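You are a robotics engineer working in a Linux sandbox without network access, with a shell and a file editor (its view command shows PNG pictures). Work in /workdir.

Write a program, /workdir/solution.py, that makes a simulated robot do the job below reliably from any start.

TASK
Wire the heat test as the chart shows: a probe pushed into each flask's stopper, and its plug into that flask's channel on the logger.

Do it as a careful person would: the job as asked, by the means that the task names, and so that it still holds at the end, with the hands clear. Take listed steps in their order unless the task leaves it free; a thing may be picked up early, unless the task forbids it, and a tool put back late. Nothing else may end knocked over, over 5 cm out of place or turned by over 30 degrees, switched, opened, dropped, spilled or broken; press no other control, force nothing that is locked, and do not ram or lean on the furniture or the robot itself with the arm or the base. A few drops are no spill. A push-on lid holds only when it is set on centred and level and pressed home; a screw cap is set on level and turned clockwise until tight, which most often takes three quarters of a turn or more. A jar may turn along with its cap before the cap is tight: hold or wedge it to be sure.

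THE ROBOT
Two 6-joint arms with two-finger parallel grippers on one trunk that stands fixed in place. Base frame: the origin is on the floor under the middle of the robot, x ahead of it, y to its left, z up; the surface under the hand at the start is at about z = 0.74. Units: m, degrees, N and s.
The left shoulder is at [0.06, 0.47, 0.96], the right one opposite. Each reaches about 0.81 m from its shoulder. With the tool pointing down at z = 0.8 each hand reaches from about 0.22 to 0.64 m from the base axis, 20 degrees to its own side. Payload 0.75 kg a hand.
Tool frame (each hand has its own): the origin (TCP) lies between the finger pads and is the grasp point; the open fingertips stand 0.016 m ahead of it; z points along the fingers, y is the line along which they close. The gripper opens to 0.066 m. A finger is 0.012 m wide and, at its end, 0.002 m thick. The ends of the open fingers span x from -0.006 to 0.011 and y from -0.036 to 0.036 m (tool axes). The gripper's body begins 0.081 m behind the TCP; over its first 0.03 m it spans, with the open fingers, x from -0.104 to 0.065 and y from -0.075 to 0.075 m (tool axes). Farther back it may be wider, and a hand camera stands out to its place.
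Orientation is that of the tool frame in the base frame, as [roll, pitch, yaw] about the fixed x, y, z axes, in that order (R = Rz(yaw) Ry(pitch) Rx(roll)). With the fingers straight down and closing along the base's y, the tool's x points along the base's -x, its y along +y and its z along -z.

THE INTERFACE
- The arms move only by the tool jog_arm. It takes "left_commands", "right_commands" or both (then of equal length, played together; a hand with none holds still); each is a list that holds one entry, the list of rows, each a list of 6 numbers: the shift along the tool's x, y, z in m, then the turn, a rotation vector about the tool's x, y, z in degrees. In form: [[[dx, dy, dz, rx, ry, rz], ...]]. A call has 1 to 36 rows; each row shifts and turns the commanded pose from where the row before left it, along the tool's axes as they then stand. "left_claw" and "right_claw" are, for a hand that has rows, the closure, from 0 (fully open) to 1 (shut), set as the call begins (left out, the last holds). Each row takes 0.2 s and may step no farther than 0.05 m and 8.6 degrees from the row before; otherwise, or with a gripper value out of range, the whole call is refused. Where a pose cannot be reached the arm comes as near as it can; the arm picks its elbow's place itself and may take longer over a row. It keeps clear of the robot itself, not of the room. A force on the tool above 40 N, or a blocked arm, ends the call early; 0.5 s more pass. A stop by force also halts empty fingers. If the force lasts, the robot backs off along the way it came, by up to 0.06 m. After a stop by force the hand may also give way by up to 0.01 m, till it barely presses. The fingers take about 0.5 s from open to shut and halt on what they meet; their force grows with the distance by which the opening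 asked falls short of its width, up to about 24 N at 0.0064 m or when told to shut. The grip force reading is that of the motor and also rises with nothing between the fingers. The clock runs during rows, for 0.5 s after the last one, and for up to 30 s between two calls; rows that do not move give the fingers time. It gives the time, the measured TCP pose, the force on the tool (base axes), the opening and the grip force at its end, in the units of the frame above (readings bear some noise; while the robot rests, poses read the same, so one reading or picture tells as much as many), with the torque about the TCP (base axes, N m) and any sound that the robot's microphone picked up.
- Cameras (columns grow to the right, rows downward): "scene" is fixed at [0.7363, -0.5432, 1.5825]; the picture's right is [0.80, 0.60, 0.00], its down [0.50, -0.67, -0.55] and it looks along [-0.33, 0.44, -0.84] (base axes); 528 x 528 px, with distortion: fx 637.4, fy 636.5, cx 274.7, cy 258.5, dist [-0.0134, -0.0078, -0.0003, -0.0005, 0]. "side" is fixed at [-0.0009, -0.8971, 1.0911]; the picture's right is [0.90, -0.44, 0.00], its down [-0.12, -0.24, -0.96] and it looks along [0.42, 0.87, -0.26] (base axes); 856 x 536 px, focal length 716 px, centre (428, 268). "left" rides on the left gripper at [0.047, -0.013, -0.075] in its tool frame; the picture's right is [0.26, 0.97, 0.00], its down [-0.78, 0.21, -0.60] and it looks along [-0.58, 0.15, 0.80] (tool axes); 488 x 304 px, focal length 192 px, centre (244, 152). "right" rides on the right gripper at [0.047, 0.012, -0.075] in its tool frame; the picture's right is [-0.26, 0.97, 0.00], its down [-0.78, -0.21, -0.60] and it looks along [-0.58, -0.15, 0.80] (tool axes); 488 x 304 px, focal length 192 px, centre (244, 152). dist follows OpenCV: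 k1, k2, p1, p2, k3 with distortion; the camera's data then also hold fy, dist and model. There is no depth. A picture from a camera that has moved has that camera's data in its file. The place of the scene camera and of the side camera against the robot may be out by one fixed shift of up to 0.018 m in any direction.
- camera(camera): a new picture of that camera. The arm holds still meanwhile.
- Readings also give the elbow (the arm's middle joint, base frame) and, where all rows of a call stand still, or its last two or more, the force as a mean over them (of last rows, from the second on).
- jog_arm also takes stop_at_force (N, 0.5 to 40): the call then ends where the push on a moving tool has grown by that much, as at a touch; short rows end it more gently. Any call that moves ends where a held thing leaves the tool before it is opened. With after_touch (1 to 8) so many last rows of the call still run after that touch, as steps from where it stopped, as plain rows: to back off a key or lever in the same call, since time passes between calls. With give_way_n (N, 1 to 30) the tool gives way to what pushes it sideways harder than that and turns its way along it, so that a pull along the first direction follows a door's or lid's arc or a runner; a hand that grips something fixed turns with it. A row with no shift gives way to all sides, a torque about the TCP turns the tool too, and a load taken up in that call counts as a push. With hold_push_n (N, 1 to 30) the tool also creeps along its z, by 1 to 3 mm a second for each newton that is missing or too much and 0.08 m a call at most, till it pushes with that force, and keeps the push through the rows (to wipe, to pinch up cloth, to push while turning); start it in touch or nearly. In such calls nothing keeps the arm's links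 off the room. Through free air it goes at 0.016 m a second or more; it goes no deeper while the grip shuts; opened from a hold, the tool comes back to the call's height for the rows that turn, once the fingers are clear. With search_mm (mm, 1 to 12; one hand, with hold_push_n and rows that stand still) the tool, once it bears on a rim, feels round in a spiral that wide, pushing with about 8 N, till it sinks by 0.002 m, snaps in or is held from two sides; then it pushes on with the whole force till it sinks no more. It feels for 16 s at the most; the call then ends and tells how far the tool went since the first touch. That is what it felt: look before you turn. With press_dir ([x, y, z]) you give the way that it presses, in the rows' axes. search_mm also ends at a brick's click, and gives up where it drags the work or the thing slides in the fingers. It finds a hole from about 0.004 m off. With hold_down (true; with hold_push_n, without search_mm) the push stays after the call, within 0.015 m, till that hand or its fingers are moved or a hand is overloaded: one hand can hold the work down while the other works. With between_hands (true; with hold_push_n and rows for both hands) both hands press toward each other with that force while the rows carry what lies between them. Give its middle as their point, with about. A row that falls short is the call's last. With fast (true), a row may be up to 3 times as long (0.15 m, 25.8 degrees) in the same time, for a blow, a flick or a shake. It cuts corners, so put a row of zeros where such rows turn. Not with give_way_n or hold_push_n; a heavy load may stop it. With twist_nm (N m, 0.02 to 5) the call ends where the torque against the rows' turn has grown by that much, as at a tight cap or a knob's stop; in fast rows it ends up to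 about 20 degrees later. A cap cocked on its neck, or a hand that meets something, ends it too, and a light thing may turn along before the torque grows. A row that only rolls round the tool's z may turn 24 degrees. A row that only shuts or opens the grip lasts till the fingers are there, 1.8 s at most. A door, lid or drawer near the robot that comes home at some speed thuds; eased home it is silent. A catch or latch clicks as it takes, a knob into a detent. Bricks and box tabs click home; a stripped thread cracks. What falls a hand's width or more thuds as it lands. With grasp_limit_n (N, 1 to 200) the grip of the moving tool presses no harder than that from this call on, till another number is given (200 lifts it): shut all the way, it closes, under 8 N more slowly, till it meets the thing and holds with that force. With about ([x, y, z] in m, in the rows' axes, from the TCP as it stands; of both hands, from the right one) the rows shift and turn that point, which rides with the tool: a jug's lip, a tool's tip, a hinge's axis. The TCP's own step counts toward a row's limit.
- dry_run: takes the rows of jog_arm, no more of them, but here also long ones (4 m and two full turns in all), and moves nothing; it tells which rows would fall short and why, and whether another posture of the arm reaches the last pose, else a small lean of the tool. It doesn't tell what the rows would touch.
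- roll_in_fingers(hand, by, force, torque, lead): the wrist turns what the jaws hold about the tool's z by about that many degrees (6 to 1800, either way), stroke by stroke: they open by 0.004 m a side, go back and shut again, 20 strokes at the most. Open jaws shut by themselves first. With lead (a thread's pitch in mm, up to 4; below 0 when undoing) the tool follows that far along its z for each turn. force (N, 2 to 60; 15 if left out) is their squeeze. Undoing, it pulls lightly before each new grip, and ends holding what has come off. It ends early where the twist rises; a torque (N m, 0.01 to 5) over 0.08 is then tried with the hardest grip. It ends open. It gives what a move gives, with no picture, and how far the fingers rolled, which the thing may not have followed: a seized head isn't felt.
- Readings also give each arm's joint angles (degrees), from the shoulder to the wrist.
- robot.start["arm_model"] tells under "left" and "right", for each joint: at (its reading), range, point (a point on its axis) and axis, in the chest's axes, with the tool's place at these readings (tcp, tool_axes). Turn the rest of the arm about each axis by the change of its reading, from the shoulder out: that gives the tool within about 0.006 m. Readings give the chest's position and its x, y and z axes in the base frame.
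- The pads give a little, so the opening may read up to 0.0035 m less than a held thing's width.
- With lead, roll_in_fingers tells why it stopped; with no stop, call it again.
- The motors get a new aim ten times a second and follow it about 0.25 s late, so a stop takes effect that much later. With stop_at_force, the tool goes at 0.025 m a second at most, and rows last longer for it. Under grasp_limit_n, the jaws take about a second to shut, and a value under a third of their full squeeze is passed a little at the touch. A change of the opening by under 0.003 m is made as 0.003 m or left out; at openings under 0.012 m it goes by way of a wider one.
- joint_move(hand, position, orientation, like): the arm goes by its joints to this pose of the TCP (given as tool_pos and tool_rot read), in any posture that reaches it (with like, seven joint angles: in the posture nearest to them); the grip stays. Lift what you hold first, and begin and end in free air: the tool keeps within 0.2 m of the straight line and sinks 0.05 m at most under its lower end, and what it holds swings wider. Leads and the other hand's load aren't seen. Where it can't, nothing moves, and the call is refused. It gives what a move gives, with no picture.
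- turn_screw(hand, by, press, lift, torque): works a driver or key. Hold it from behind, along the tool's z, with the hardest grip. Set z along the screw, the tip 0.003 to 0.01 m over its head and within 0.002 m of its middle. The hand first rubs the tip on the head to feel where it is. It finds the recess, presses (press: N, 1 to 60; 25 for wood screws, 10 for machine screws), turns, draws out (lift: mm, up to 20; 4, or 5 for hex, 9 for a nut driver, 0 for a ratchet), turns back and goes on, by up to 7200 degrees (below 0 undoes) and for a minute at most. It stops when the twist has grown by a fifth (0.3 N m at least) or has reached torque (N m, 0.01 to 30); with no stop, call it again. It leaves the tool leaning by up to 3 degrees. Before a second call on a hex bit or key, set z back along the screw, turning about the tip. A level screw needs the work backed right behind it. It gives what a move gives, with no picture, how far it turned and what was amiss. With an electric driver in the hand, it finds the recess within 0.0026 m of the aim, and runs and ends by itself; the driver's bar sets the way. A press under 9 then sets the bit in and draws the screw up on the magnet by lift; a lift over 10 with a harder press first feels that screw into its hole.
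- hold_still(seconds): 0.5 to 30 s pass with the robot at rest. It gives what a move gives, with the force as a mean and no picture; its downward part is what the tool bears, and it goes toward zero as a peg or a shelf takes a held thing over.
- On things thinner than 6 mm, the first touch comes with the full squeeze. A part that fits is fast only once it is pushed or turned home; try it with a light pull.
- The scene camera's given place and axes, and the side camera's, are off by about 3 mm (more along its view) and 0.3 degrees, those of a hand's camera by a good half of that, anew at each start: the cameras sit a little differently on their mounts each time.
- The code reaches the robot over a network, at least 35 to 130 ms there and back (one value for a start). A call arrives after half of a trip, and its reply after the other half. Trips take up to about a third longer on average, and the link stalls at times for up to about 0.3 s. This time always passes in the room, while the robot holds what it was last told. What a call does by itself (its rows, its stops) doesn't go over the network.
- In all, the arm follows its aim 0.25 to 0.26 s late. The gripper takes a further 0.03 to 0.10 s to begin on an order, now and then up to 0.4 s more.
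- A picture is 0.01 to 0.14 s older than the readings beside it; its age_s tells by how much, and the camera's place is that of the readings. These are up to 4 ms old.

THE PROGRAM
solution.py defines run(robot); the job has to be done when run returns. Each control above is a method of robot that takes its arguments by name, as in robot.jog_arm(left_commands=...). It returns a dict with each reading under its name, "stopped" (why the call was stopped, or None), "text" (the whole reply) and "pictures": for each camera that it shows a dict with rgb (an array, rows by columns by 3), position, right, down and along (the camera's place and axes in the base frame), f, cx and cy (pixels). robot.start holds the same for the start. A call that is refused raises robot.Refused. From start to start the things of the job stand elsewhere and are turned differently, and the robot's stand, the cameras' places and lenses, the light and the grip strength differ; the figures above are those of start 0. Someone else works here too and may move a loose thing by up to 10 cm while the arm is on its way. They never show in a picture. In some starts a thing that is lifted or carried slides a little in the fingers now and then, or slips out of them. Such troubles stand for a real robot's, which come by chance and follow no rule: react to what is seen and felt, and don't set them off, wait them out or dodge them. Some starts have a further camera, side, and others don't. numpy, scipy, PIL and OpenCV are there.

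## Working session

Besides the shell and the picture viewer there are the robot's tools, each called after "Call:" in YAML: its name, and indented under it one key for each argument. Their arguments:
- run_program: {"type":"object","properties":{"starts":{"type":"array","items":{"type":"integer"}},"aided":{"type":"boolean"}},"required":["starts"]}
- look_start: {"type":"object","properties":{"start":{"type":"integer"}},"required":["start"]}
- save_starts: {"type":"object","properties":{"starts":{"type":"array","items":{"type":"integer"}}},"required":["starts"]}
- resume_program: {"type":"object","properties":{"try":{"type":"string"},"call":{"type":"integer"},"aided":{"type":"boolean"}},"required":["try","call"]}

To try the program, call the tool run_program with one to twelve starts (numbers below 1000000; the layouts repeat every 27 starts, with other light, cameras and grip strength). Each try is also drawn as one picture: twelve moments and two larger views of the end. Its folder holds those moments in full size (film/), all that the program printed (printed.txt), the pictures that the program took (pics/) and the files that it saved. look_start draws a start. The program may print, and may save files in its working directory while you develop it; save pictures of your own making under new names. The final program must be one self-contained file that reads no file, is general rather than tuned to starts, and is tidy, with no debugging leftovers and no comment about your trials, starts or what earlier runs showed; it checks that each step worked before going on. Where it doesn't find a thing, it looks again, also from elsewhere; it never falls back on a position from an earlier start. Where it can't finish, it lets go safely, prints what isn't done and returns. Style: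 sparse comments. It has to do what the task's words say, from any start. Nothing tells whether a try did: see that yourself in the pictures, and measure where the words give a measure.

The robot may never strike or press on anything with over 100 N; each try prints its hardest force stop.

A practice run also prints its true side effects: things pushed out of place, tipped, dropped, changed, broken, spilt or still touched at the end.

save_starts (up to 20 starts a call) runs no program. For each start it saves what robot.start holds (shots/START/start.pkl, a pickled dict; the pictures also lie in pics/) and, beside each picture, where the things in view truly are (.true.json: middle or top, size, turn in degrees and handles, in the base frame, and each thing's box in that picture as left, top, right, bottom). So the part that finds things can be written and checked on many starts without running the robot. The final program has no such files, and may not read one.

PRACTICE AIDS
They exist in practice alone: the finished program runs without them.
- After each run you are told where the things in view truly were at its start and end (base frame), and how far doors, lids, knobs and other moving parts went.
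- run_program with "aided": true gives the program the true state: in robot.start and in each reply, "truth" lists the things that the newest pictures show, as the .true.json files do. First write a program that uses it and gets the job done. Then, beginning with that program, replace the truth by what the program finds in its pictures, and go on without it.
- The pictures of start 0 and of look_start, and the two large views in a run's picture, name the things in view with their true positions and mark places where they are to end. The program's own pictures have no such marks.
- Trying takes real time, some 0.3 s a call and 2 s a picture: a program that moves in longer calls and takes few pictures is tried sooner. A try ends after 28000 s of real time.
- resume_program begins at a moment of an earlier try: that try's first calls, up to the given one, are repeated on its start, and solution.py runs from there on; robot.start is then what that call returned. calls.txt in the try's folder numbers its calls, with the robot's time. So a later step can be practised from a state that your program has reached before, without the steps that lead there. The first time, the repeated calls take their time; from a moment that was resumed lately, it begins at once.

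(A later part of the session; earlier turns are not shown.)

View /workdir/v/a.png

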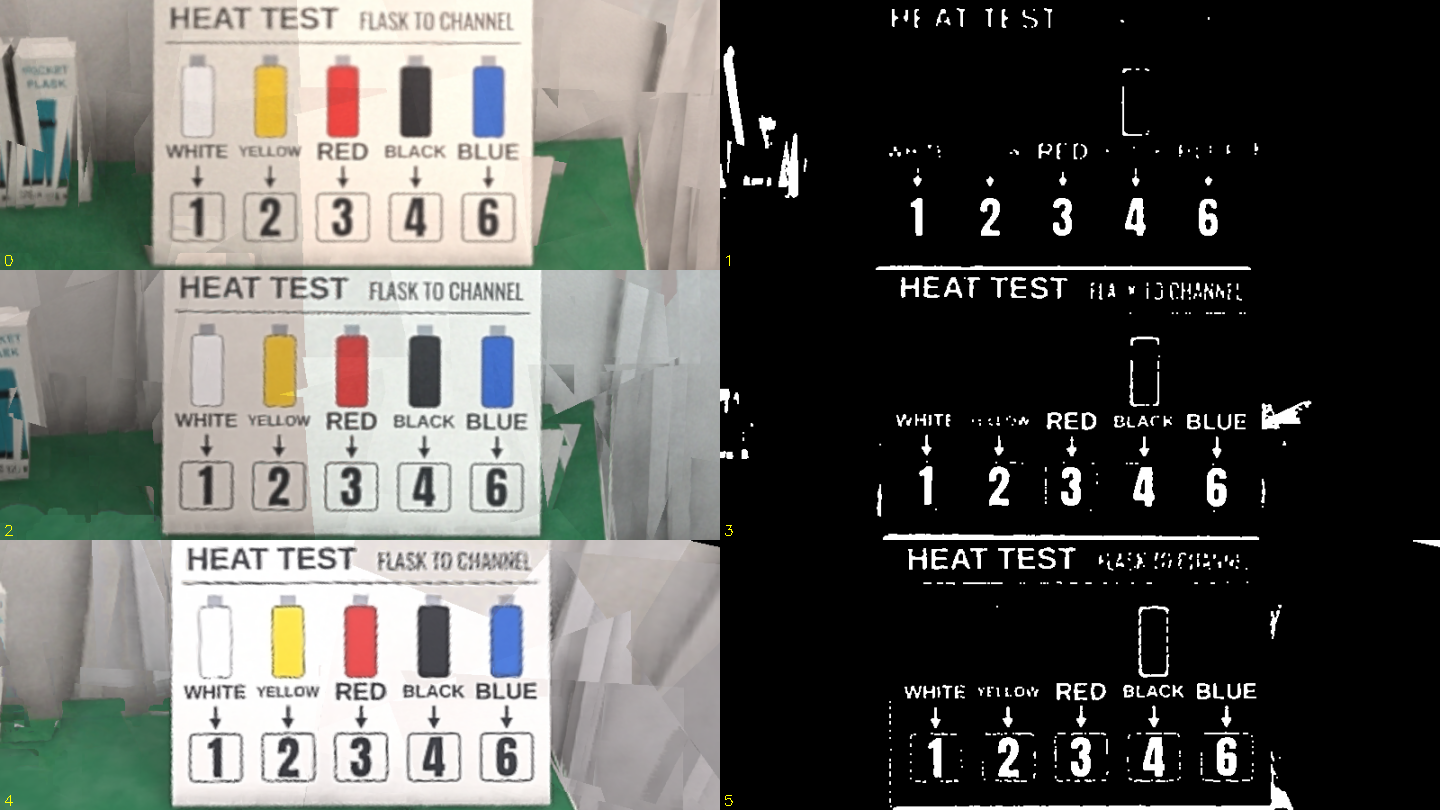

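```bash
cd /workdir && wc -l src/*.py && cat src/a_geom.py src/b_arm.py src/c_shot.py
```

```text
   89 src/a_geom.py
  172 src/b_arm.py
  154 src/c_shot.py
  234 src/d_find.py
  115 src/d_read.py
  170 src/e_room.py
  180 src/f_grasp.py
  187 src/g_fit.py
   73 src/h_loose.py
  231 src/i_job.py
 1605 total
"""Wires the heat test: each lead's plug into a logger channel, its probe into that channel's flask."""
from collections import namedtuple

import cv2
import numpy as np
from scipy import ndimage
from scipy.optimize import least_squares, linear_sum_assignment
from scipy.spatial import KDTree
from scipy.spatial.transform import Rotation
from scipy.special import expit

X, Y, Z = np.eye(3)
DEG = np.pi / 180


class Trouble(Exception):
    """A step did not work out."""


class Astray(Trouble):
    """An opening is not where it was seen."""


def unit(v):
    return v / np.linalg.norm(v, axis=-1, keepdims=True)


def length(v):
    return np.linalg.norm(v, axis=-1)


def heading(angle):
    return np.stack([np.cos(angle), np.sin(angle), 0 * np.asarray(angle)], -1)


def wrap(angle):
    return (angle + np.pi) % (2 * np.pi) - np.pi


def turn(axis, angle):
    """Rotation matrices about one unit axis."""
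    k = np.cross(np.eye(3), axis)
    angle = np.asarray(angle, float)[..., None, None]
    return np.eye(3) + np.sin(angle) * k + (1 - np.cos(angle)) * (k @ k)


def rotation(vector):
    return Rotation.from_rotvec(vector).as_matrix()


def rotation_vector(R):
    return Rotation.from_matrix(R).as_rotvec()


def pose(p, R=np.eye(3)):
    p = np.asarray(p, float)
    T = np.zeros(np.broadcast_shapes(p.shape[:-1], R.shape[:-2]) + (4, 4))
    T[..., :3, :3], T[..., :3, 3], T[..., 3, 3] = R, p, 1
    return T


def inverse(T):
    R = np.swapaxes(T[..., :3, :3], -1, -2)
    return pose(-(R @ T[..., :3, 3:])[..., 0], R)


def apply(T, points):
    return np.asarray(points) @ np.swapaxes(T[..., :3, :3], -1, -2) + (
        T[..., None, :3, 3] if T.ndim > 2 and np.ndim(points) > 1 else T[..., :3, 3])


def shifted(T, by):
    return pose(by) @ T


def backed_off(T, height):
    """The higher tool pose from which the hand comes down without moving along its line of closing."""
    across = T[..., :3, 1]
    return shifted(T, height * unit(Z - across * across[..., 2:]))


def placed(tool_point, at, R):
    """The tool pose with orientation R that puts a point of the tool frame at a place."""
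    return pose(at - R @ tool_point, R)


def aimed(yaw, tilt, bank=0.0):
    """Fingers down, then tilted forward, banked and yawed."""
    return turn(Z, yaw) @ turn(X, bank) @ turn(Y, -np.asarray(tilt)) @ np.diag([-1.0, 1, -1])


class Kinematics:
    """Closed-form model of one arm; angles are waist, shoulder, elbow, roll, pitch, roll."""
    SIGN = np.array([-1, 1, 1, -1, 1, -1])
    FLANGE = turn(Y, np.pi / 2)

    def __init__(self, model, chest):
        moving = [i for i, (low, high) in enumerate(model['range']) if high > low]
        points = np.array(model['point'])[moving] + chest
        tool = pose(model['tcp'] + chest, np.array(model['tool_axes']).T)
        self.shoulder = points[1]
        self.links = length(np.diff([points[1], points[2], points[4], tool[:3, 3]], axis=0))
        zero = self.solve(tool) - self.SIGN * np.radians(model['at'])[moving]
        zero[[0, 3, 4, 5]] = 0
        limits = np.radians(model['range'])[moving] * self.SIGN[:, None] + zero[:, None]
        self.low, self.high = np.sort(limits).T

    def joints(self, q):
        """Elbow, wrist and tool pose."""
        q = np.moveaxis(q, -1, 0)
        R = turn(Z, q[0]) @ turn(Y, q[1])
        elbow = self.shoulder + self.links[0] * R[..., 0]
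        R = R @ turn(Y, q[2])
        wrist = elbow + self.links[1] * R[..., 0]
        R = R @ turn(X, q[3]) @ turn(Y, q[4]) @ turn(X, q[5])
        return elbow, wrist, pose(wrist + self.links[2] * R[..., 0], R @ self.FLANGE)

    def tool(self, q):
        return self.joints(q)[2]

    def solve(self, T):
        """Elbow-up angles with a positive wrist pitch; nan where the arm is too short."""
        a, b, c = self.links
        w = T[..., :3, 3] - c * T[..., :3, 2] - self.shoulder
        d = length(w)
        with np.errstate(invalid='ignore'):
            q0 = np.arctan2(w[..., 1], w[..., 0])
            q1 = -np.arcsin(w[..., 2] / d) - np.arccos((a * a + d * d - b * b) / (2 * a * d))
            q2 = np.arccos((d * d - a * a - b * b) / (2 * a * b))
            M = turn(Y, -q1 - q2) @ turn(Z, -q0) @ T[..., :3, :3] @ self.FLANGE.T
            return np.stack([q0, q1, q2, np.arctan2(M[..., 1, 0], -M[..., 2, 0]),
                             np.arccos(np.clip(M[..., 0, 0], -1, 1)),
                             np.arctan2(M[..., 0, 1], M[..., 0, 2])], -1)

    def room(self, q):
        """Least angle left before a joint limit, a straight elbow or a straight wrist."""
        room = np.minimum(np.minimum(q - self.low, self.high - q).min(-1),
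                          np.minimum(q[..., 2], q[..., 4]) - 8 * DEG)
        return np.nan_to_num(room, nan=-1.0)


class Arm:
    """One arm with its calibration; poses are true poses in the base frame."""
    OPENING = 0.066
    FRICTION = np.array([0.12, 0.72, 0.36, 0.18, 0.26, 0.08]) * DEG
    GIVE = np.array([0.2, 0.21, 0.19, 0.95, 0.39, 2.5]) * DEG  # for each N m

    def __init__(self, robot, side):
        self.robot, self.side = robot, side
        self.sign = 1 if side == 'left' else -1
        start = robot.start
        self.kin = Kinematics(start['arm_model'][side], np.array(start['chest position']))
        self.calibration = np.zeros(15)
        self.read(start)
        self.aim = self.q.copy()
        self.drag = np.zeros(6)
        self.mount = self.lens = None
        self.trail = []

    def read(self, reply):
        R = Rotation.from_euler('xyz', reply[self.side + '_tool_rot'], degrees=True).as_matrix()
        self.q = self.kin.solve(pose(reply[self.side + '_tool_pos'], R))
        self.width = reply[self.side + '_gripper_width']
        self.force = np.array(reply[self.side + '_wrist_force'])
        self.snapped = 'snap' in str(reply.get('heard'))

    def holds(self):
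        return 0.0112 < self.width < 0.0155

    def tool(self, q=None, calibration=None):
        c = self.calibration if calibration is None else calibration
        return shifted(self.kin.tool((self.q if q is None else q) + c[:6]), c[6:9])

    def eye(self, calibration=None):
        """The camera's pose in the tool frame."""
        c = self.calibration if calibration is None else calibration
        return self.mount @ pose(c[9:12], rotation(c[12:]))

    def solve(self, T):
        return self.kin.solve(shifted(T, -self.calibration[6:9])) - self.calibration[:6]

    def send(self, aims, width=None):
        """Play a list of commanded joint angles."""
        options = {} if width is None else {self.side + '_claw': float(np.clip(1 - width / self.OPENING, 0, 1))}
        for first in range(0, len(aims), 36):
            part = np.array(aims[first:first + 36])
            poses = self.kin.tool(np.vstack([self.aim, part]))
            steps = inverse(poses[:-1]) @ poses[1:]
            rows = np.hstack([steps[:, :3, 3], rotation_vector(steps[:, :3, :3]) / DEG])
            lead = self.aim - self.q
            try:
                reply = self.robot.jog_arm(**{self.side + '_commands': [rows.tolist()]}, **options)
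            except self.robot.Refused as refusal:
                raise Trouble(f'a move was refused ({refusal})')
            self.read(reply)
            self.aim = part[-1]
            self.drag = np.clip(self.drag + self.aim - self.q - lead, -self.FRICTION, self.FRICTION)
            if reply['stopped']:
                self.aim, self.drag = self.q.copy(), np.zeros(6)
                raise Trouble(f"the {self.side} arm was stopped ({reply['stopped']})")

    def steps_to(self, q, step):
        """Joint-space steps from the present command to q."""
        count = 1
        while True:
            aims = np.linspace(self.aim, q, count + 1)
            T = self.kin.tool(aims)
            steps = inverse(T[:-1]) @ T[1:]
            need = max(length(steps[:, :3, 3]).max() / step, np.abs(aims[1] - aims[0]).max() / (8 * DEG),
                       length(rotation_vector(steps[:, :3, :3])).max() / min(7.5 * DEG, 5 * step))
            if need <= 1:
                return aims[1:]
            count = max(count + 1, int(count * need))

    def move(self, q, step=0.03, sag=None):
        """Go to joint angles, leading each joint by its friction and its sag."""
        if not self.kin.room(q) > -6 * DEG:
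            raise Trouble(f'a pose is out of reach of the {self.side} arm')
        error = q - self.q
        drag = self.drag + (np.sign(error) * self.FRICTION - self.drag) * np.minimum(abs(error) / (0.1 * DEG), 1)
        if sag is None:
            sag = self.sag() * (1 if abs(error).max() < 6 * DEG else 0.3)
        self.send(self.steps_to(q + drag + sag, step))
        if length(self.tool()[:3, 3] - self.tool(q)[:3, 3]) > 0.04:
            self.relax(np.clip(sag, -1.5 * DEG, 1.5 * DEG))
            raise Trouble(f'the {self.side} arm was held back')

    def glide(self, T, step=0.01):
        self.move(self.solve(T), step)

    def settle(self, T, point, within, tries=3):
        """Correct until a point of the tool frame is where this pose puts it."""
        for _ in range(tries):
            if length(apply(self.tool(), point) - apply(T, point)) < within:
                break
            self.glide(T, 0.004)

    def sag(self):
        """How far the command leads the joints, friction aside."""
        return self.aim - self.q - self.drag

    def sag_under(self, point, force):
        """The further sag with which a point of the tool frame exerts a force."""
        levers = (apply(self.tool(self.q + 1e-5 * np.eye(6)), point) - apply(self.tool(), point)) / 1e-5
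        return self.GIVE * (levers @ force)

    def relax(self, sag):
        """Take back any push that the command has built up since it had this sag."""
        self.send(self.steps_to(self.q + sag, 0.012))
        self.drag = np.zeros(6)

    def jaws(self, width):
        self.send([self.aim] * 4, width)

    def shoot(self):
        picture = self.robot.camera(camera=self.side)['pictures'][self.side]
        if self.mount is None:
            self.mount = inverse(self.kin.tool(self.q)) @ camera_pose(picture)
        shot = Shot(self, picture)
        self.lens = self.lens or shot
        return shot


def camera_pose(picture):
    axes = np.c_[picture['right'], picture['down'], picture['along']]
    return pose(picture['position'], Rotation.from_matrix(axes).as_matrix())


class Shot:
    """A picture of a hand camera."""

    def __init__(self, arm, picture):
        self.arm, self.width = arm, arm.width
        self.rgb = np.asarray(picture['rgb'], np.float32)
        self.f, self.centre = picture['f'], np.array([picture['cx'] - 0.5, picture['cy'] - 0.5])
        self.q = arm.kin.solve(camera_pose(picture) @ inverse(arm.mount))
        self.locate()

    def locate(self):
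        self.tool = self.arm.tool(self.q)
        self.pose = self.tool @ self.arm.eye()
        self.origin = self.pose[:3, 3]

    def sight(self, pixels):
        """Lines of sight in the camera's frame."""
        flat = (np.asarray(pixels) - self.centre) / self.f
        return unit(np.concatenate([flat, np.ones_like(flat[..., :1])], -1))

    def rays(self, pixels):
        return self.sight(pixels) @ self.pose[:3, :3].T

    def project(self, points):
        p = (points - self.origin) @ self.pose[:3, :3]
        return self.centre + self.f * p[..., :2] / np.maximum(p[..., 2:], 1e-3)

    def at_height(self, pixels, z):
        rays = self.rays(pixels)
        return self.origin + rays * (z - self.origin[2]) / rays[..., 2:]

    def free(self, pixels):
        """Which pixels lie in the picture and clear of the fingers."""
        eye = self.arm.eye()
        rays, (x, y, z) = self.sight(pixels) @ eye[:3, :3].T, eye[:3, 3]
        near = (0.015 - 0.36 * z - x) / np.minimum(rays[..., 0] + 0.36 * rays[..., 2], -1e-3)
        far = (-0.010 + 0.36 * z - x) / np.minimum(rays[..., 0] - 0.36 * rays[..., 2], -1e-3)
        aside = np.maximum(*(abs(y + t * rays[..., 1]) - 0.08 * (0.016 - z - t * rays[..., 2]) for t in (near, far)))
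        inside = (abs(pixels - self.centre) < self.centre - 1).all(-1)
        return inside & ((z + near * rays[..., 2] > 0.021) | (aside < self.width / 2 - 0.0003))

    def sees(self, points):
        return self.free(self.project(points))

    def sample(self, points, image=None):
        """Colours where these points appear."""
        pixels = self.project(points).astype(np.float32)
        image = self.rgb if image is None else image
        grid = pixels if pixels.ndim == 3 else pixels.reshape(-1, 1, 2)
        values = cv2.remap(image, grid, None, cv2.INTER_LINEAR, borderMode=cv2.BORDER_REPLICATE)
        return values.reshape(pixels.shape[:-1] + image.shape[2:])


def features(shot):
    grey = np.sqrt(shot.rgb.mean(2) * 255).astype(np.uint8)
    sift = cv2.SIFT_create(contrastThreshold=0.02, enable_precise_upscale=True)
    points, words = sift.detectAndCompute(grey, None)
    pixels = np.array([p.pt for p in points])
    keep = shot.free(pixels) & shot.free(pixels + [0, 6]) & np.array([p.size < 9 for p in points])
    words = words[keep]
    return shot.sight(pixels[keep]), np.sqrt(words / words.sum(1, keepdims=True))


def calibrate(arms, shots):
    """Fit joint offsets, base shifts and camera mounts so that matched lines of sight meet.

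    Returns the points where they meet.
    """
    found = [features(shot) for shot in shots]
    first, second, a, b = [], [], [], []
    for i, (sights_i, words_i) in enumerate(found):
        for j, (sights_j, words_j) in enumerate(found[:i]):
            gap = np.sqrt(np.maximum(2 - 2 * words_i @ words_j.T, 0))
            best, own = gap.argmin(1), np.arange(len(gap))
            two = np.partition(gap, 1, axis=1)
            good = (two[:, 0] < 0.8 * two[:, 1]) & (gap.argmin(0)[best] == own)
            if good.sum() >= 8:
                first += [i] * good.sum()
                second += [j] * good.sum()
                a.append(sights_i[good])
                b.append(sights_j[best[good]])
    if not a:
        raise Trouble('no features to calibrate the arms')
    first, second, a, b = np.array(first), np.array(second), np.vstack(a), np.vstack(b)
    owner = np.array([arms.index(shot.arm) for shot in shots])
    q = np.array([shot.q for shot in shots])
    spread = np.tile(np.r_[np.radians([0.8, 0.4, 0.4, 2.2, 1.6, 2.8]), [0.0007] * 3,
                           0.0012, 0.0012, 0.0022, [0.18 * DEG] * 3], len(arms))

    def lines(x):
        cameras = np.zeros((len(shots), 4, 4))
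        for k, (arm, c) in enumerate(zip(arms, (x * spread).reshape(len(arms), -1))):
            cameras[owner == k] = arm.tool(q[owner == k], c) @ arm.eye(c)
        u = np.einsum('nij,nj->ni', cameras[first, :3, :3], a)
        v = np.einsum('nij,nj->ni', cameras[second, :3, :3], b)
        return cameras[first, :3, 3], cameras[second, :3, 3] - cameras[first, :3, 3], u, v

    def misses(x):
        _, base, u, v = lines(x)
        across = np.cross(base, u), np.cross(base, v)
        return shots[0].f * (across[0] * v).sum(1) / np.hypot(*map(length, across))

    x = np.zeros(len(spread))
    for scale in np.geomspace(8, 0.5, 16):
        miss = misses(x)
        slope = np.stack([(misses(x + 1e-3 * e) - miss) / 1e-3 for e in np.eye(len(x))], 1)
        weight = 1 / (1 + (miss / scale) ** 2) ** 2 / (2 * scale) ** 2
        x -= np.linalg.solve(slope.T * weight @ slope + np.eye(len(x)), slope.T * weight @ miss + x)
    for arm, c in zip(arms, (x * spread).reshape(len(arms), -1)):
        arm.calibration = c
    for shot in shots:
        shot.locate()
    agree = abs(misses(x)) < 1
    debug('calibration', len(agree), agree.sum(), np.median(abs(misses(x)[agree])), '\n', (x * spread).reshape(2, -1) / ([DEG] * 6 + [1e-3] * 6 + [DEG] * 3))
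    if min((agree & (owner[first] == k) & (owner[second] == k)).sum() for k in range(len(arms))) < 150:
        raise Trouble('too few features to calibrate the arms')
    origin, base, u, v = lines(x)
    normal = np.cross(u, v)
    depth = (np.cross(base, v) * normal).sum(1) / (normal ** 2).sum(1)
    return (origin + u * depth[:, None])[agree & (depth > 0.05) & (length(normal) > 0.15)]


def sheet(origin, down, right, size, step):
    """A grid of points on a plane."""
    rows, columns = (np.arange(0, side, step) for side in size)
    return origin + rows[:, None, None] * down + columns[:, None] * right


def level_sheet(centre, half, step):
    half = np.broadcast_to(half, 2)
    return sheet(centre - np.r_[half, 0], X, Y, 2 * half, step)


def mosaic(shots, points, count=5, room=None):
    """The look of a plane: the median of the sharpest views of each point, nan where unseen."""
    normal = unit(np.cross(points[1, 0] - points[0, 0], points[0, 1] - points[0, 0]))
    worth = np.array([shot.sees(points) * abs((points - shot.origin) @ normal) / length(points - shot.origin) ** 2
                      for shot in shots], np.float32)
    if room:
        for shot, value in zip(shots, worth):
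            value *= cv2.resize(room.in_sight(shot.origin, points[4::8, 4::8]).astype(np.float32), value.shape[::-1]) > 0.9
    best = np.argsort(-worth, 0)[:count]
    colours = np.take_along_axis(np.array([shot.sample(points) for shot in shots]), best[..., None], 0)
    seen = np.take_along_axis(worth, best, 0) > 0
    colours = np.sort(np.where(seen[..., None], colours, np.nan), 0)
    middle = np.maximum(seen.sum(0) - 1, 0)[None, ..., None] / 2
    return sum(np.take_along_axis(colours, f(middle).astype(int), 0)[0] for f in (np.floor, np.ceil)) / 2
```

```bash
cd /workdir && cat src/d_find.py src/e_room.py
```

```text
def ramp(value, low, high):
    return np.clip((value - low) / (high - low), 0, 1)


def orange(rgb):
    r, g, b = np.moveaxis(rgb + 4, -1, 0)
    return np.minimum(ramp((r - g) / (r + g), 0.0, 0.16), ramp((g - b) / (g + b), 0.04, 0.16))


def green(rgb):
    r, g, b = np.moveaxis(rgb + 4, -1, 0)
    return (g > 1.2 * r) & (g > 1.08 * b)


def redness(rgb):
    return np.log((rgb[..., 0] + 15) / (rgb[..., 1] + 15))


def paleness(rgb):
    return np.log(np.maximum(rgb.min(-1), 40) + 15)


# An opening is a dark spot of the first radius, with plain ground at the second.
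SOCKET, HOLE = (0.007, 0.0115), (0.002, 0.008)
Kind = namedtuple('Kind', 'name body pin play tone opening beside')
PROBE = Kind('probe', 0.036, 0.050, 0.007, redness, HOLE, -0.0085)
PLUG = Kind('plug', 0.030, 0.014, 0.002, paleness, SOCKET, 0.0052)
RADIUS = 0.0075
BOOT = 0.012
FLASK_HEIGHT, FLASK_RADIUS, STOPPER_RADIUS = 0.192, 0.029, 0.017
LOGGER_HEIGHT, SOCKET_PITCH, SOCKETS = 0.050, 0.038, 6

Part = namedtuple('Part', 'centre axis score')


def peaks(score, least, apart):
    """Indices of the local maxima, best first."""
    top = (score == ndimage.maximum_filter(score, apart)) & (score > least)
    return np.argwhere(top)[np.argsort(-score[top])]


def find_parts(shot, kind, centre, half):
    """Probes or plugs that lie at the height of centre, within half of it."""
    step = 0.002
    points = level_sheet(centre, np.asarray(half) + 0.03, step)
    steep = (shot.origin[2] - centre[2]) / length(points - shot.origin) > 0.6
    tone = kind.tone(shot.sample(points))
    cable = ndimage.maximum_filter(orange(shot.sample(points)), 29) > 0.2
    offsets = np.dstack(np.mgrid[-16:17, -16:17]) * step
    angles = np.radians(np.arange(0, 180, 10))
    scores = []
    for angle in angles:
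        along, across = offsets @ heading(angle)[:2], offsets @ heading(angle + np.pi / 2)[:2]
        end = abs(along) - kind.body / 2
        ends, flanks = (abs(end - 0.008) < 0.0035) & (abs(across) < 0.008), (end < 0) & (abs(abs(across) - 0.0125) < 0.002)
        body, *around = (cv2.filter2D(tone, -1, (zone / zone.sum()).astype(np.float32)) for zone in (
            (end < -0.001) & (abs(across) < 0.0065), ends & (along > 0), ends & (along < 0),
            flanks & (across > 0), flanks & (across < 0)))
        scores.append(body - np.sort(around, 0)[2:].mean(0))
    parts = []
    for i, j in peaks(np.max(scores, 0) * steep * cable * shot.sees(points), 0.12, 9)[:20]:
        part = fit_part(shot, kind, points[i, j], angles[np.argmax([score[i, j] for score in scores])])
        if part and (abs(part.centre - centre)[:2] < half).all():
            parts.append(part)
    return distinct(parts)


def silhouettes(shot, points, centre, axis, rods):
    """How much of each point of a level plane is hidden by each rod (middle, half length, radius) on an axis."""
    frame = np.array([axis, np.cross(Z, axis)])
    along, across = frame @ (points - centre).T
    sight = shot.origin - points
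    lean, roll = frame @ (sight / sight[:, 2:]).T
    narrow = 1 / np.hypot(1, roll)
    blur = 0.0003 + 0.4 * length(shot.origin - centre) / shot.f
    covers = []
    for middle, half, radius in rods:
        cap = abs(lean) * narrow * np.sqrt(np.maximum(radius ** 2 - (across * narrow) ** 2, 0))
        beyond = abs(along - lean * roll * across * narrow ** 2 - middle) - half - cap
        covers.append(expit(-beyond / blur) * expit((radius - abs(across) * narrow) / blur))
    return covers


def fit_part(shot, kind, centre, angle):
    """Fit a part's outline to a candidate; None if it has not the shape, the colour, the boot and the cable."""
    half = kind.body / 2
    rods = (0, half, RADIUS), (-half - 0.006, 0.006, 0.003), (half + 0.006, 0.006, 0.003)

    def shapes(x):
        body, *stubs = silhouettes(shot, points, centre + [x[0], x[1], 0], heading(angle + x[2]), rods)
        stubs = [stub * (1 - body) for stub in stubs]
        return np.column_stack([body, *stubs, 1 - body - sum(stubs)])

    def misses(x):
        cover = shapes(x)
        return tone - cover @ np.linalg.solve(cover.T @ cover + 1e-6 * np.eye(4), cover.T @ tone)

    for _ in range(2):
        axis, side = heading(angle), heading(angle + np.pi / 2)
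        points = sheet(centre - (half + 0.012) * axis - 0.013 * side, axis, side, (2 * half + 0.0245, 0.0265), 0.001)
        points = points[shot.sees(points)]
        if len(points) < 600:
            return None
        rgb = shot.sample(points)
        tone = kind.tone(rgb)
        x = least_squares(misses, np.zeros(3), x_scale=[0.001, 0.001, 0.05], method='lm', max_nfev=30).x
        fit, (body, *stubs, ground) = 1 - misses(x).var() / tone.var(), np.linalg.lstsq(shapes(x), rgb, None)[0].clip(1)
        if fit < 0.5 or length(x[:2]) > 0.01:
            return None
        centre, angle = centre + [x[0], x[1], 0], angle + x[2]
    axis, side = heading(angle), heading(angle + np.pi / 2)
    if not shot.sees(centre + np.outer([-1, 0, 1], axis) * (half + 0.003)).all():
        return None
    cables = [shot.sample(sheet(centre + way * (half + BOOT + 0.002) - 0.006 * side, way, side, (0.01, 0.0125), 0.001))
              for way in (-axis, axis)]
    cables = [orange(rgb) * ramp((rgb[..., 0] - rgb[..., 2]) / max(body.max(), 150), 0.1, 0.25) for rgb in cables]
    boots = [ramp(stub.max() / body.max(), 0.7, 0.3) * cable.max(1).mean() for stub, cable in zip(stubs, cables)]
    coloured = orange(body) > 0.7 if kind is PROBE else body.min() > 0.72 * body.max()
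    if not coloured or kind.tone(body) < kind.tone(ground) + 0.2 or fit < 0.65 or max(boots) < 0.15:
        return None
    return Part(centre, axis * np.sign(boots[0] - boots[1]), fit ** 3 * min(np.ptp(boots), 0.4) / length(centre - shot.origin))


def distinct(parts):
    """Each part once, from its best view."""
    kept = []
    for part in sorted(parts, key=lambda part: -part.score):
        if all(rod_distance(part.centre, p.centre - 0.02 * p.axis, p.centre + 0.02 * p.axis, 0.011) > 0 for p in kept):
            kept.append(part)
    return kept


def find_clutter(shots, table):
    """Points of the table top that are covered by something wider than a lead."""
    points = level_sheet(np.array([0.38, 0, table]), (0.2, 0.62), 0.005)
    covered = ~green(np.nan_to_num(mosaic(shots, points)))
    return points[ndimage.binary_opening(covered, np.ones((6, 6)))]


def spot_score(rgb, step, inner, outer, spare=0):
    """How much darker a disc is than the darkest part of a ring around it, some spare twelfths aside."""
    grey = ndimage.gaussian_filter(np.nan_to_num(rgb.mean(-1)), 0.4 * inner / step)
    ring = np.sort([np.roll(grey, np.round(heading(a)[:2] * outer / step).astype(int), (0, 1))
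                    for a in np.arange(12) * np.pi / 6], 0)[spare]
    return (ring - grey) / (ring + 30)


def find_spot(shot, near, size, reach, spare=0):
    """The middle of a socket or stopper hole close to a point and at its height; None if unseen."""
    step = size[1] / 20
    points = level_sheet(near, reach + 1.5 * size[1], step)
    seen = shot.sees(points)
    rgb = np.where(seen[..., None], shot.sample(points), 255 if spare else 0)
    score = spot_score(rgb, step, *size, spare) * (length(points - near) < reach) * seen
    if score.max() < 0.12:
        return None
    spot = points.reshape(-1, 3)[score.argmax()]
    grey = rgb.mean(-1)
    for _ in range(3):
        away = length(points - spot)
        ring, disc = seen & (abs(away - size[1]) < step), away < size[0]
        if not ring.any() or seen[disc].mean() < 0.9:
            return None
        bright, dark = np.median(grey[ring]), np.percentile(grey[disc], 30)
        if bright < dark + 5:
            return None
        weight = ramp(grey, 0.75 * bright + 0.25 * dark, 0.4 * bright + 0.6 * dark) * (away < size[0] + 0.002)
        if size is SOCKET:
            weight[away < 0.6 * size[0]] = 1
        spot = np.tensordot(weight, points, 2) / weight.sum()
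    return spot


def looks_down_on(shot, points):
    return (length(points - shot.origin) < 0.45) & (unit(shot.origin - points)[..., 2] > 0.45) & shot.sees(points)


def triangulate(shots, near, size, reach):
    """A spot's place from all pictures that show it."""
    for radius in (reach, reach / 2):
        seen = [(shot.origin, find_spot(shot, near, size, radius)) for shot in shots if looks_down_on(shot, near)]
        seen = np.array([pair for pair in seen if pair[1] is not None])
        if len(seen) < 2:
            return near
        origins, rays = seen[:, 0], unit(seen[:, 1] - seen[:, 0])
        across = np.eye(3) - rays[:, :, None] * rays[:, None]
        sharp = weight = (0.2 / length(near - origins)) ** 2
        for _ in range(8):
            A = across * weight[:, None, None]
            point = np.linalg.solve(A.sum(0) + 1e-3 * np.eye(3), (A @ origins[..., None]).sum(0)[:, 0] + 1e-3 * near)
            weight = sharp / (1 + (length((across @ (point - origins)[..., None])[..., 0]) / 0.001) ** 2)
        near = point
    return near


def find_sockets(shots, centre, half):
    """The logger's row of sockets, from left to right; None if it is not there."""
    step = 0.002
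    points = level_sheet(centre, half, step)
    score = spot_score(mosaic(shots, points), step, *SOCKET)
    score = ndimage.maximum_filter(np.clip(score, 0, 1), 2).astype(np.float32)
    along = (np.arange(SOCKETS) - (SOCKETS - 1) / 2) * SOCKET_PITCH
    best, sockets = 0.25, None
    for angle in np.radians(np.arange(-135, -45, 1.5)):
        row = np.outer(along, heading(angle))
        each = np.array([np.roll(score, -np.round(p[:2] / step).astype(int), (0, 1)) for p in row])
        total = (each.mean(0) + each.min(0)) / 2
        if total.max() > best:
            best, sockets = total.max(), points.reshape(-1, 3)[total.argmax()] + row
    debug('socket row', best)
    return None if sockets is None else np.array([triangulate(shots, p, SOCKET, 0.014) for p in sockets])


def find_flasks(shots, centre, half):
    """The holes in the plain grey stoppers, as several pictures agree on them."""
    step = 0.001
    points = level_sheet(centre, half, step)
    away = length(np.dstack(np.mgrid[-13:14, -13:14]))
    top = ((away > 5) & (away < 13)).astype(np.float32)
    total, views = 0, 0.5
    for shot in shots:
        weight = looks_down_on(shot, points) * np.minimum(0.25 / length(points - shot.origin), 1) ** 2
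        if weight.any():
            rgb = shot.sample(points)
            grey = rgb.mean(-1)
            mean, square, colour = (cv2.filter2D(v, -1, top / top.sum()) for v in (grey, grey ** 2, np.ptp(rgb, axis=-1)))
            rough = np.sqrt(np.maximum(square - mean ** 2, 0)) / (mean + 1)
            score = np.clip(spot_score(rgb, step, *HOLE) - 1.5 * rough, 0, 0.2) * (colour < 0.25 * mean)
            total, views = total + weight * ndimage.maximum_filter(score, 5), views + weight
    score = ndimage.gaussian_filter(total / views + np.zeros(points.shape[:2]), 1.5)
    debug('holes', [float(score[i, j].round(3)) for i, j in peaks(score, 0.01, 81)[:8]])
    return [triangulate(shots, points[i, j], HOLE, 0.008) for i, j in peaks(score, 0.1, 81)[:8]]


def box_points(low, high, step=0.014):
    """Points on the faces of a box."""
    axes = [np.linspace(a, b, max(2, int((b - a) / step) + 2)) for a, b in zip(low, high)]
    points = np.stack(np.meshgrid(*axes), -1).reshape(-1, 3)
    return points[((points == low) | (points == high)).any(1)]


BODY = np.vstack([box_points((-0.032, -0.076, -0.111), (0.037, 0.076, -0.080), 0.02),
                  box_points((-0.106, -0.022, -0.138), (-0.050, 0.022, -0.094), 0.025),
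                  box_points((0.036, -0.026, -0.090), (0.064, 0.026, -0.062), 0.03),
                  box_points((-0.040, -0.040, -0.235), (0.040, 0.040, -0.120), 0.05)])


def finger_points(width):
    return np.array([(0.002 + x * (0.006 + min(0.36 * d, 0.022)), y * (width / 2 + thick), 0.016 - d)
                     for d in (0, 0.005, 0.012, 0.022, 0.035, 0.05, 0.065, 0.08) for x in (-1, 0, 1) for y in (-1, 1)
                     for thick in (0, 0.002 + min(0.5 * d, 0.036))])


def post_distance(points, top, radius):
    return np.maximum(length(points[..., :2] - top[:2]) - radius, points[..., 2] - top[2])


def rod_distance(points, a, b, radius):
    t = np.clip((points - a) @ (b - a) / ((b - a) @ (b - a)), 0, 1)
    return length(points - a - t[..., None] * (b - a)) - radius


def parked(arm):
    return pose([0.30, 0.42 * arm.sign, 1.08], aimed(0, 0))


class Room:
    """What the hands have to keep clear of."""
    DECK_FRONT, DECK_TOP = 0.18, 0.835

    def __init__(self, arms):
        self.arms = arms
        self.table = 0.74
        self.holes = []
        self.sockets = None
        self.chart = None
        self.standing = []
        self.clutter = np.zeros((0, 3))
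        self.views = {}

    def other(self, arm):
        return self.arms[arm is self.arms[0]]

    def logger_frame(self):
        """At the middle of the sockets; x leads away from the robot."""
        left = unit((self.sockets[0] - self.sockets[-1]) * [1, 1, 0])
        return pose(self.sockets.mean(0), np.c_[np.cross(left, Z), left, Z])

    def distance(self, points):
        """From points to the nearest thing that stands on the table or belongs to the robot's stand."""
        gaps = [np.maximum(points[..., 0] - self.DECK_FRONT, points[..., 2] - self.DECK_TOP)]
        gaps += [post_distance(points, arm.kin.shoulder + 0.04 * Z, 0.085) for arm in self.arms]
        for hole in self.holes:
            gaps += [post_distance(points, hole, STOPPER_RADIUS),
                     post_distance(points, hole - 0.016 * Z, FLASK_RADIUS + 0.003)]
        gaps += [post_distance(points, top, RADIUS) for top in self.standing]
        if self.sockets is not None:
            local = apply(inverse(self.logger_frame()), points)
            gaps.append((abs(local - [0.035, 0, -LOGGER_HEIGHT]) - [0.061, 0.126, LOGGER_HEIGHT]).max(-1))
        if self.chart is not None:
            foot, normal = self.chart
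            gaps.append(np.maximum((points - foot) @ normal, points[..., 2] - foot[2] - 0.28))
        return np.min(gaps, 0)

    def in_sight(self, origin, points):
        """Whether nothing known stands between a camera and these points."""
        lines = points[..., None, :] + np.linspace(0.08, 0.85, 14)[:, None] * (origin - points)[..., None, :]
        return (self.distance(lines) > 0.004).all(-1)

    def clearance(self, arm, q, width, load=None, alone=False):
        """The least gap around the arm, its hand and its load for each row of joint angles."""
        elbow, wrist, tool = arm.kin.joints(q + arm.calibration[:6])
        fingers = finger_points(width) if load is None else np.vstack([finger_points(width), load])
        body = apply(tool, BODY)
        points = np.concatenate([body, apply(tool, fingers)], 1)
        forearm = np.linspace(elbow, wrist, 6, axis=1)
        gaps = [self.distance(points).min(1), self.distance(forearm).min(1) - 0.04,
                body[..., 2].min(1) - self.table, points[..., 2].min(1) - self.table + 0.008]
        if not alone:
            other = self.other(arm)
            elbow, wrist, tool = other.kin.joints(other.q)
            both = np.concatenate([body[:, ::3], forearm], 1)
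            gaps += [rod_distance(both, elbow, wrist, 0.08).min(1), rod_distance(both, wrist, tool[:3, 3], 0.11).min(1)]
        return np.min(gaps, 0)

    def passable(self, arm, stops, load):
        """Whether a path through these joint angles stays clear, with more margin away from its ends."""
        q = np.vstack([np.linspace(a, b, 2 + int(abs(b - a).max() / (2.5 * DEG))) for a, b in zip(stops, stops[1:])])
        gap = self.clearance(arm, q, arm.width, load)
        gone = np.r_[0, np.cumsum(length(np.diff(arm.kin.tool(q)[:, :3, 3], axis=0)))]
        ends = np.minimum(gap[0] + 0.25 * np.maximum(gone - 0.1, 0), gap[-1] + 0.25 * np.maximum(gone[-1] - gone - 0.1, 0))
        return (gap > np.minimum(0.022, 0.75 * ends - 0.002)).all()

    def route(self, arm, T, load=None, tether=None):
        """Joint angles that lead over or around what is in the way, or None; tether is a place to stay near."""
        goal = arm.solve(T)

        def detours(T):
            found = [(0, [])]
            for up in (0.04, 0.09, 0.15, 0.22, 0.3):
                for inward in (0, 0.4, 0.8):
                    p = T[:3, 3] + up * Z + inward * ([0.33, 0.3 * arm.sign, 0] - T[:3, 3] * [1, 1, 0])
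                    if tether is not None:
                        slack = max(0.47, length(T[:3, 3] - tether) - 0.3 * up)
                        p = tether + unit(p - tether) * min(length(p - tether), slack)
                    q = arm.solve(pose(p, T[:3, :3]))
                    if arm.kin.room(q) > 2 * DEG and p[2] < 1.16:
                        found.append((length(p - T[:3, 3]), [q]))
            return found

        if arm.kin.room(goal) > 0:
            routes = [(a + b, out + back + [goal]) for a, out in detours(arm.tool()) for b, back in detours(T)]
            for _, stops in sorted(routes, key=lambda route: route[0]):
                if self.passable(arm, [arm.q] + stops, load):
                    return stops

    def travel(self, arm, T, load=None, tether=None):
        """Carry the hand to a pose, if need be after moving the other hand aside or going back the way it came."""
        other, stops = self.other(arm), self.route(arm, T, load, tether)
        if not stops and not other.holds():
            self.follow(other, self.route(other, parked(other)) or [], 0.035)
            stops = self.route(arm, T, load, tether)
        while not stops and arm.trail and self.clearance(arm, arm.q[None], arm.width, load) < 0.03:
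            arm.move(arm.trail.pop(), 0.02)
            stops = self.route(arm, T, load, tether)
        if not stops:
            raise Trouble(f'no free way for the {arm.side} hand')
        self.follow(arm, stops, 0.035 if load is None else 0.022)

    def follow(self, arm, stops, step):
        arm.trail = [arm.q]
        for q in stops:
            arm.move(q, step)
            arm.trail.append(q)

    def park(self, arm):
        self.travel(arm, parked(arm))

    def viewpoint(self, arm, points, used):
        """The hand pose, away from the used ones, that shows most of these points on the table; and which it shows."""
        if arm not in self.views:
            x, y, z, yaw, tilt = (v.ravel() for v in np.meshgrid(
                np.arange(0.26, 0.62, 0.07), np.arange(-0.05, 0.56, 0.075), (0.22, 0.28, 0.34),
                np.radians([-90, -45, 0, 45, 90]), np.radians([-35, -15, 10])))
            T = pose(np.c_[x, arm.sign * y, self.table + z], aimed(yaw, tilt))
            T = T[arm.kin.room(arm.solve(T)) > 10 * DEG]
            self.views[arm] = T[self.clearance(arm, arm.solve(T), arm.OPENING, alone=True) > 0.05]
        T = self.views[arm]
        cameras = T @ arm.eye()
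        sights = cameras[:, None, :3, 3] - points
        shows = (length(sights) < 0.43) & (unit(sights)[..., 2] > 0.7)
        for corner in 0.036 * heading(np.arange(4) * np.pi / 2):
            local = apply(inverse(cameras), points + corner)
            shows &= arm.lens.free(arm.lens.centre + arm.lens.f * local[..., :2] / np.maximum(local[..., 2:], 1e-3))
        view, point = np.nonzero(shows)
        shows[view, point] = self.in_sight(cameras[view, :3, 3], points[point])
        worth = (shows * (1 + 0.1 / length(sights))).sum(1) - 0.2 * abs(arm.solve(T) - arm.q).max(1)
        best = np.argsort(-worth)[:200]
        worth[best] += 100 * (self.clearance(arm, arm.solve(T[best]), arm.OPENING, alone=not self.other(arm).holds()) > 0.03)
        for earlier in used:
            worth[length(cameras[:, :3, 3] - earlier) < 0.07] = -np.inf
        return T[worth.argmax()], shows[worth.argmax()]
```

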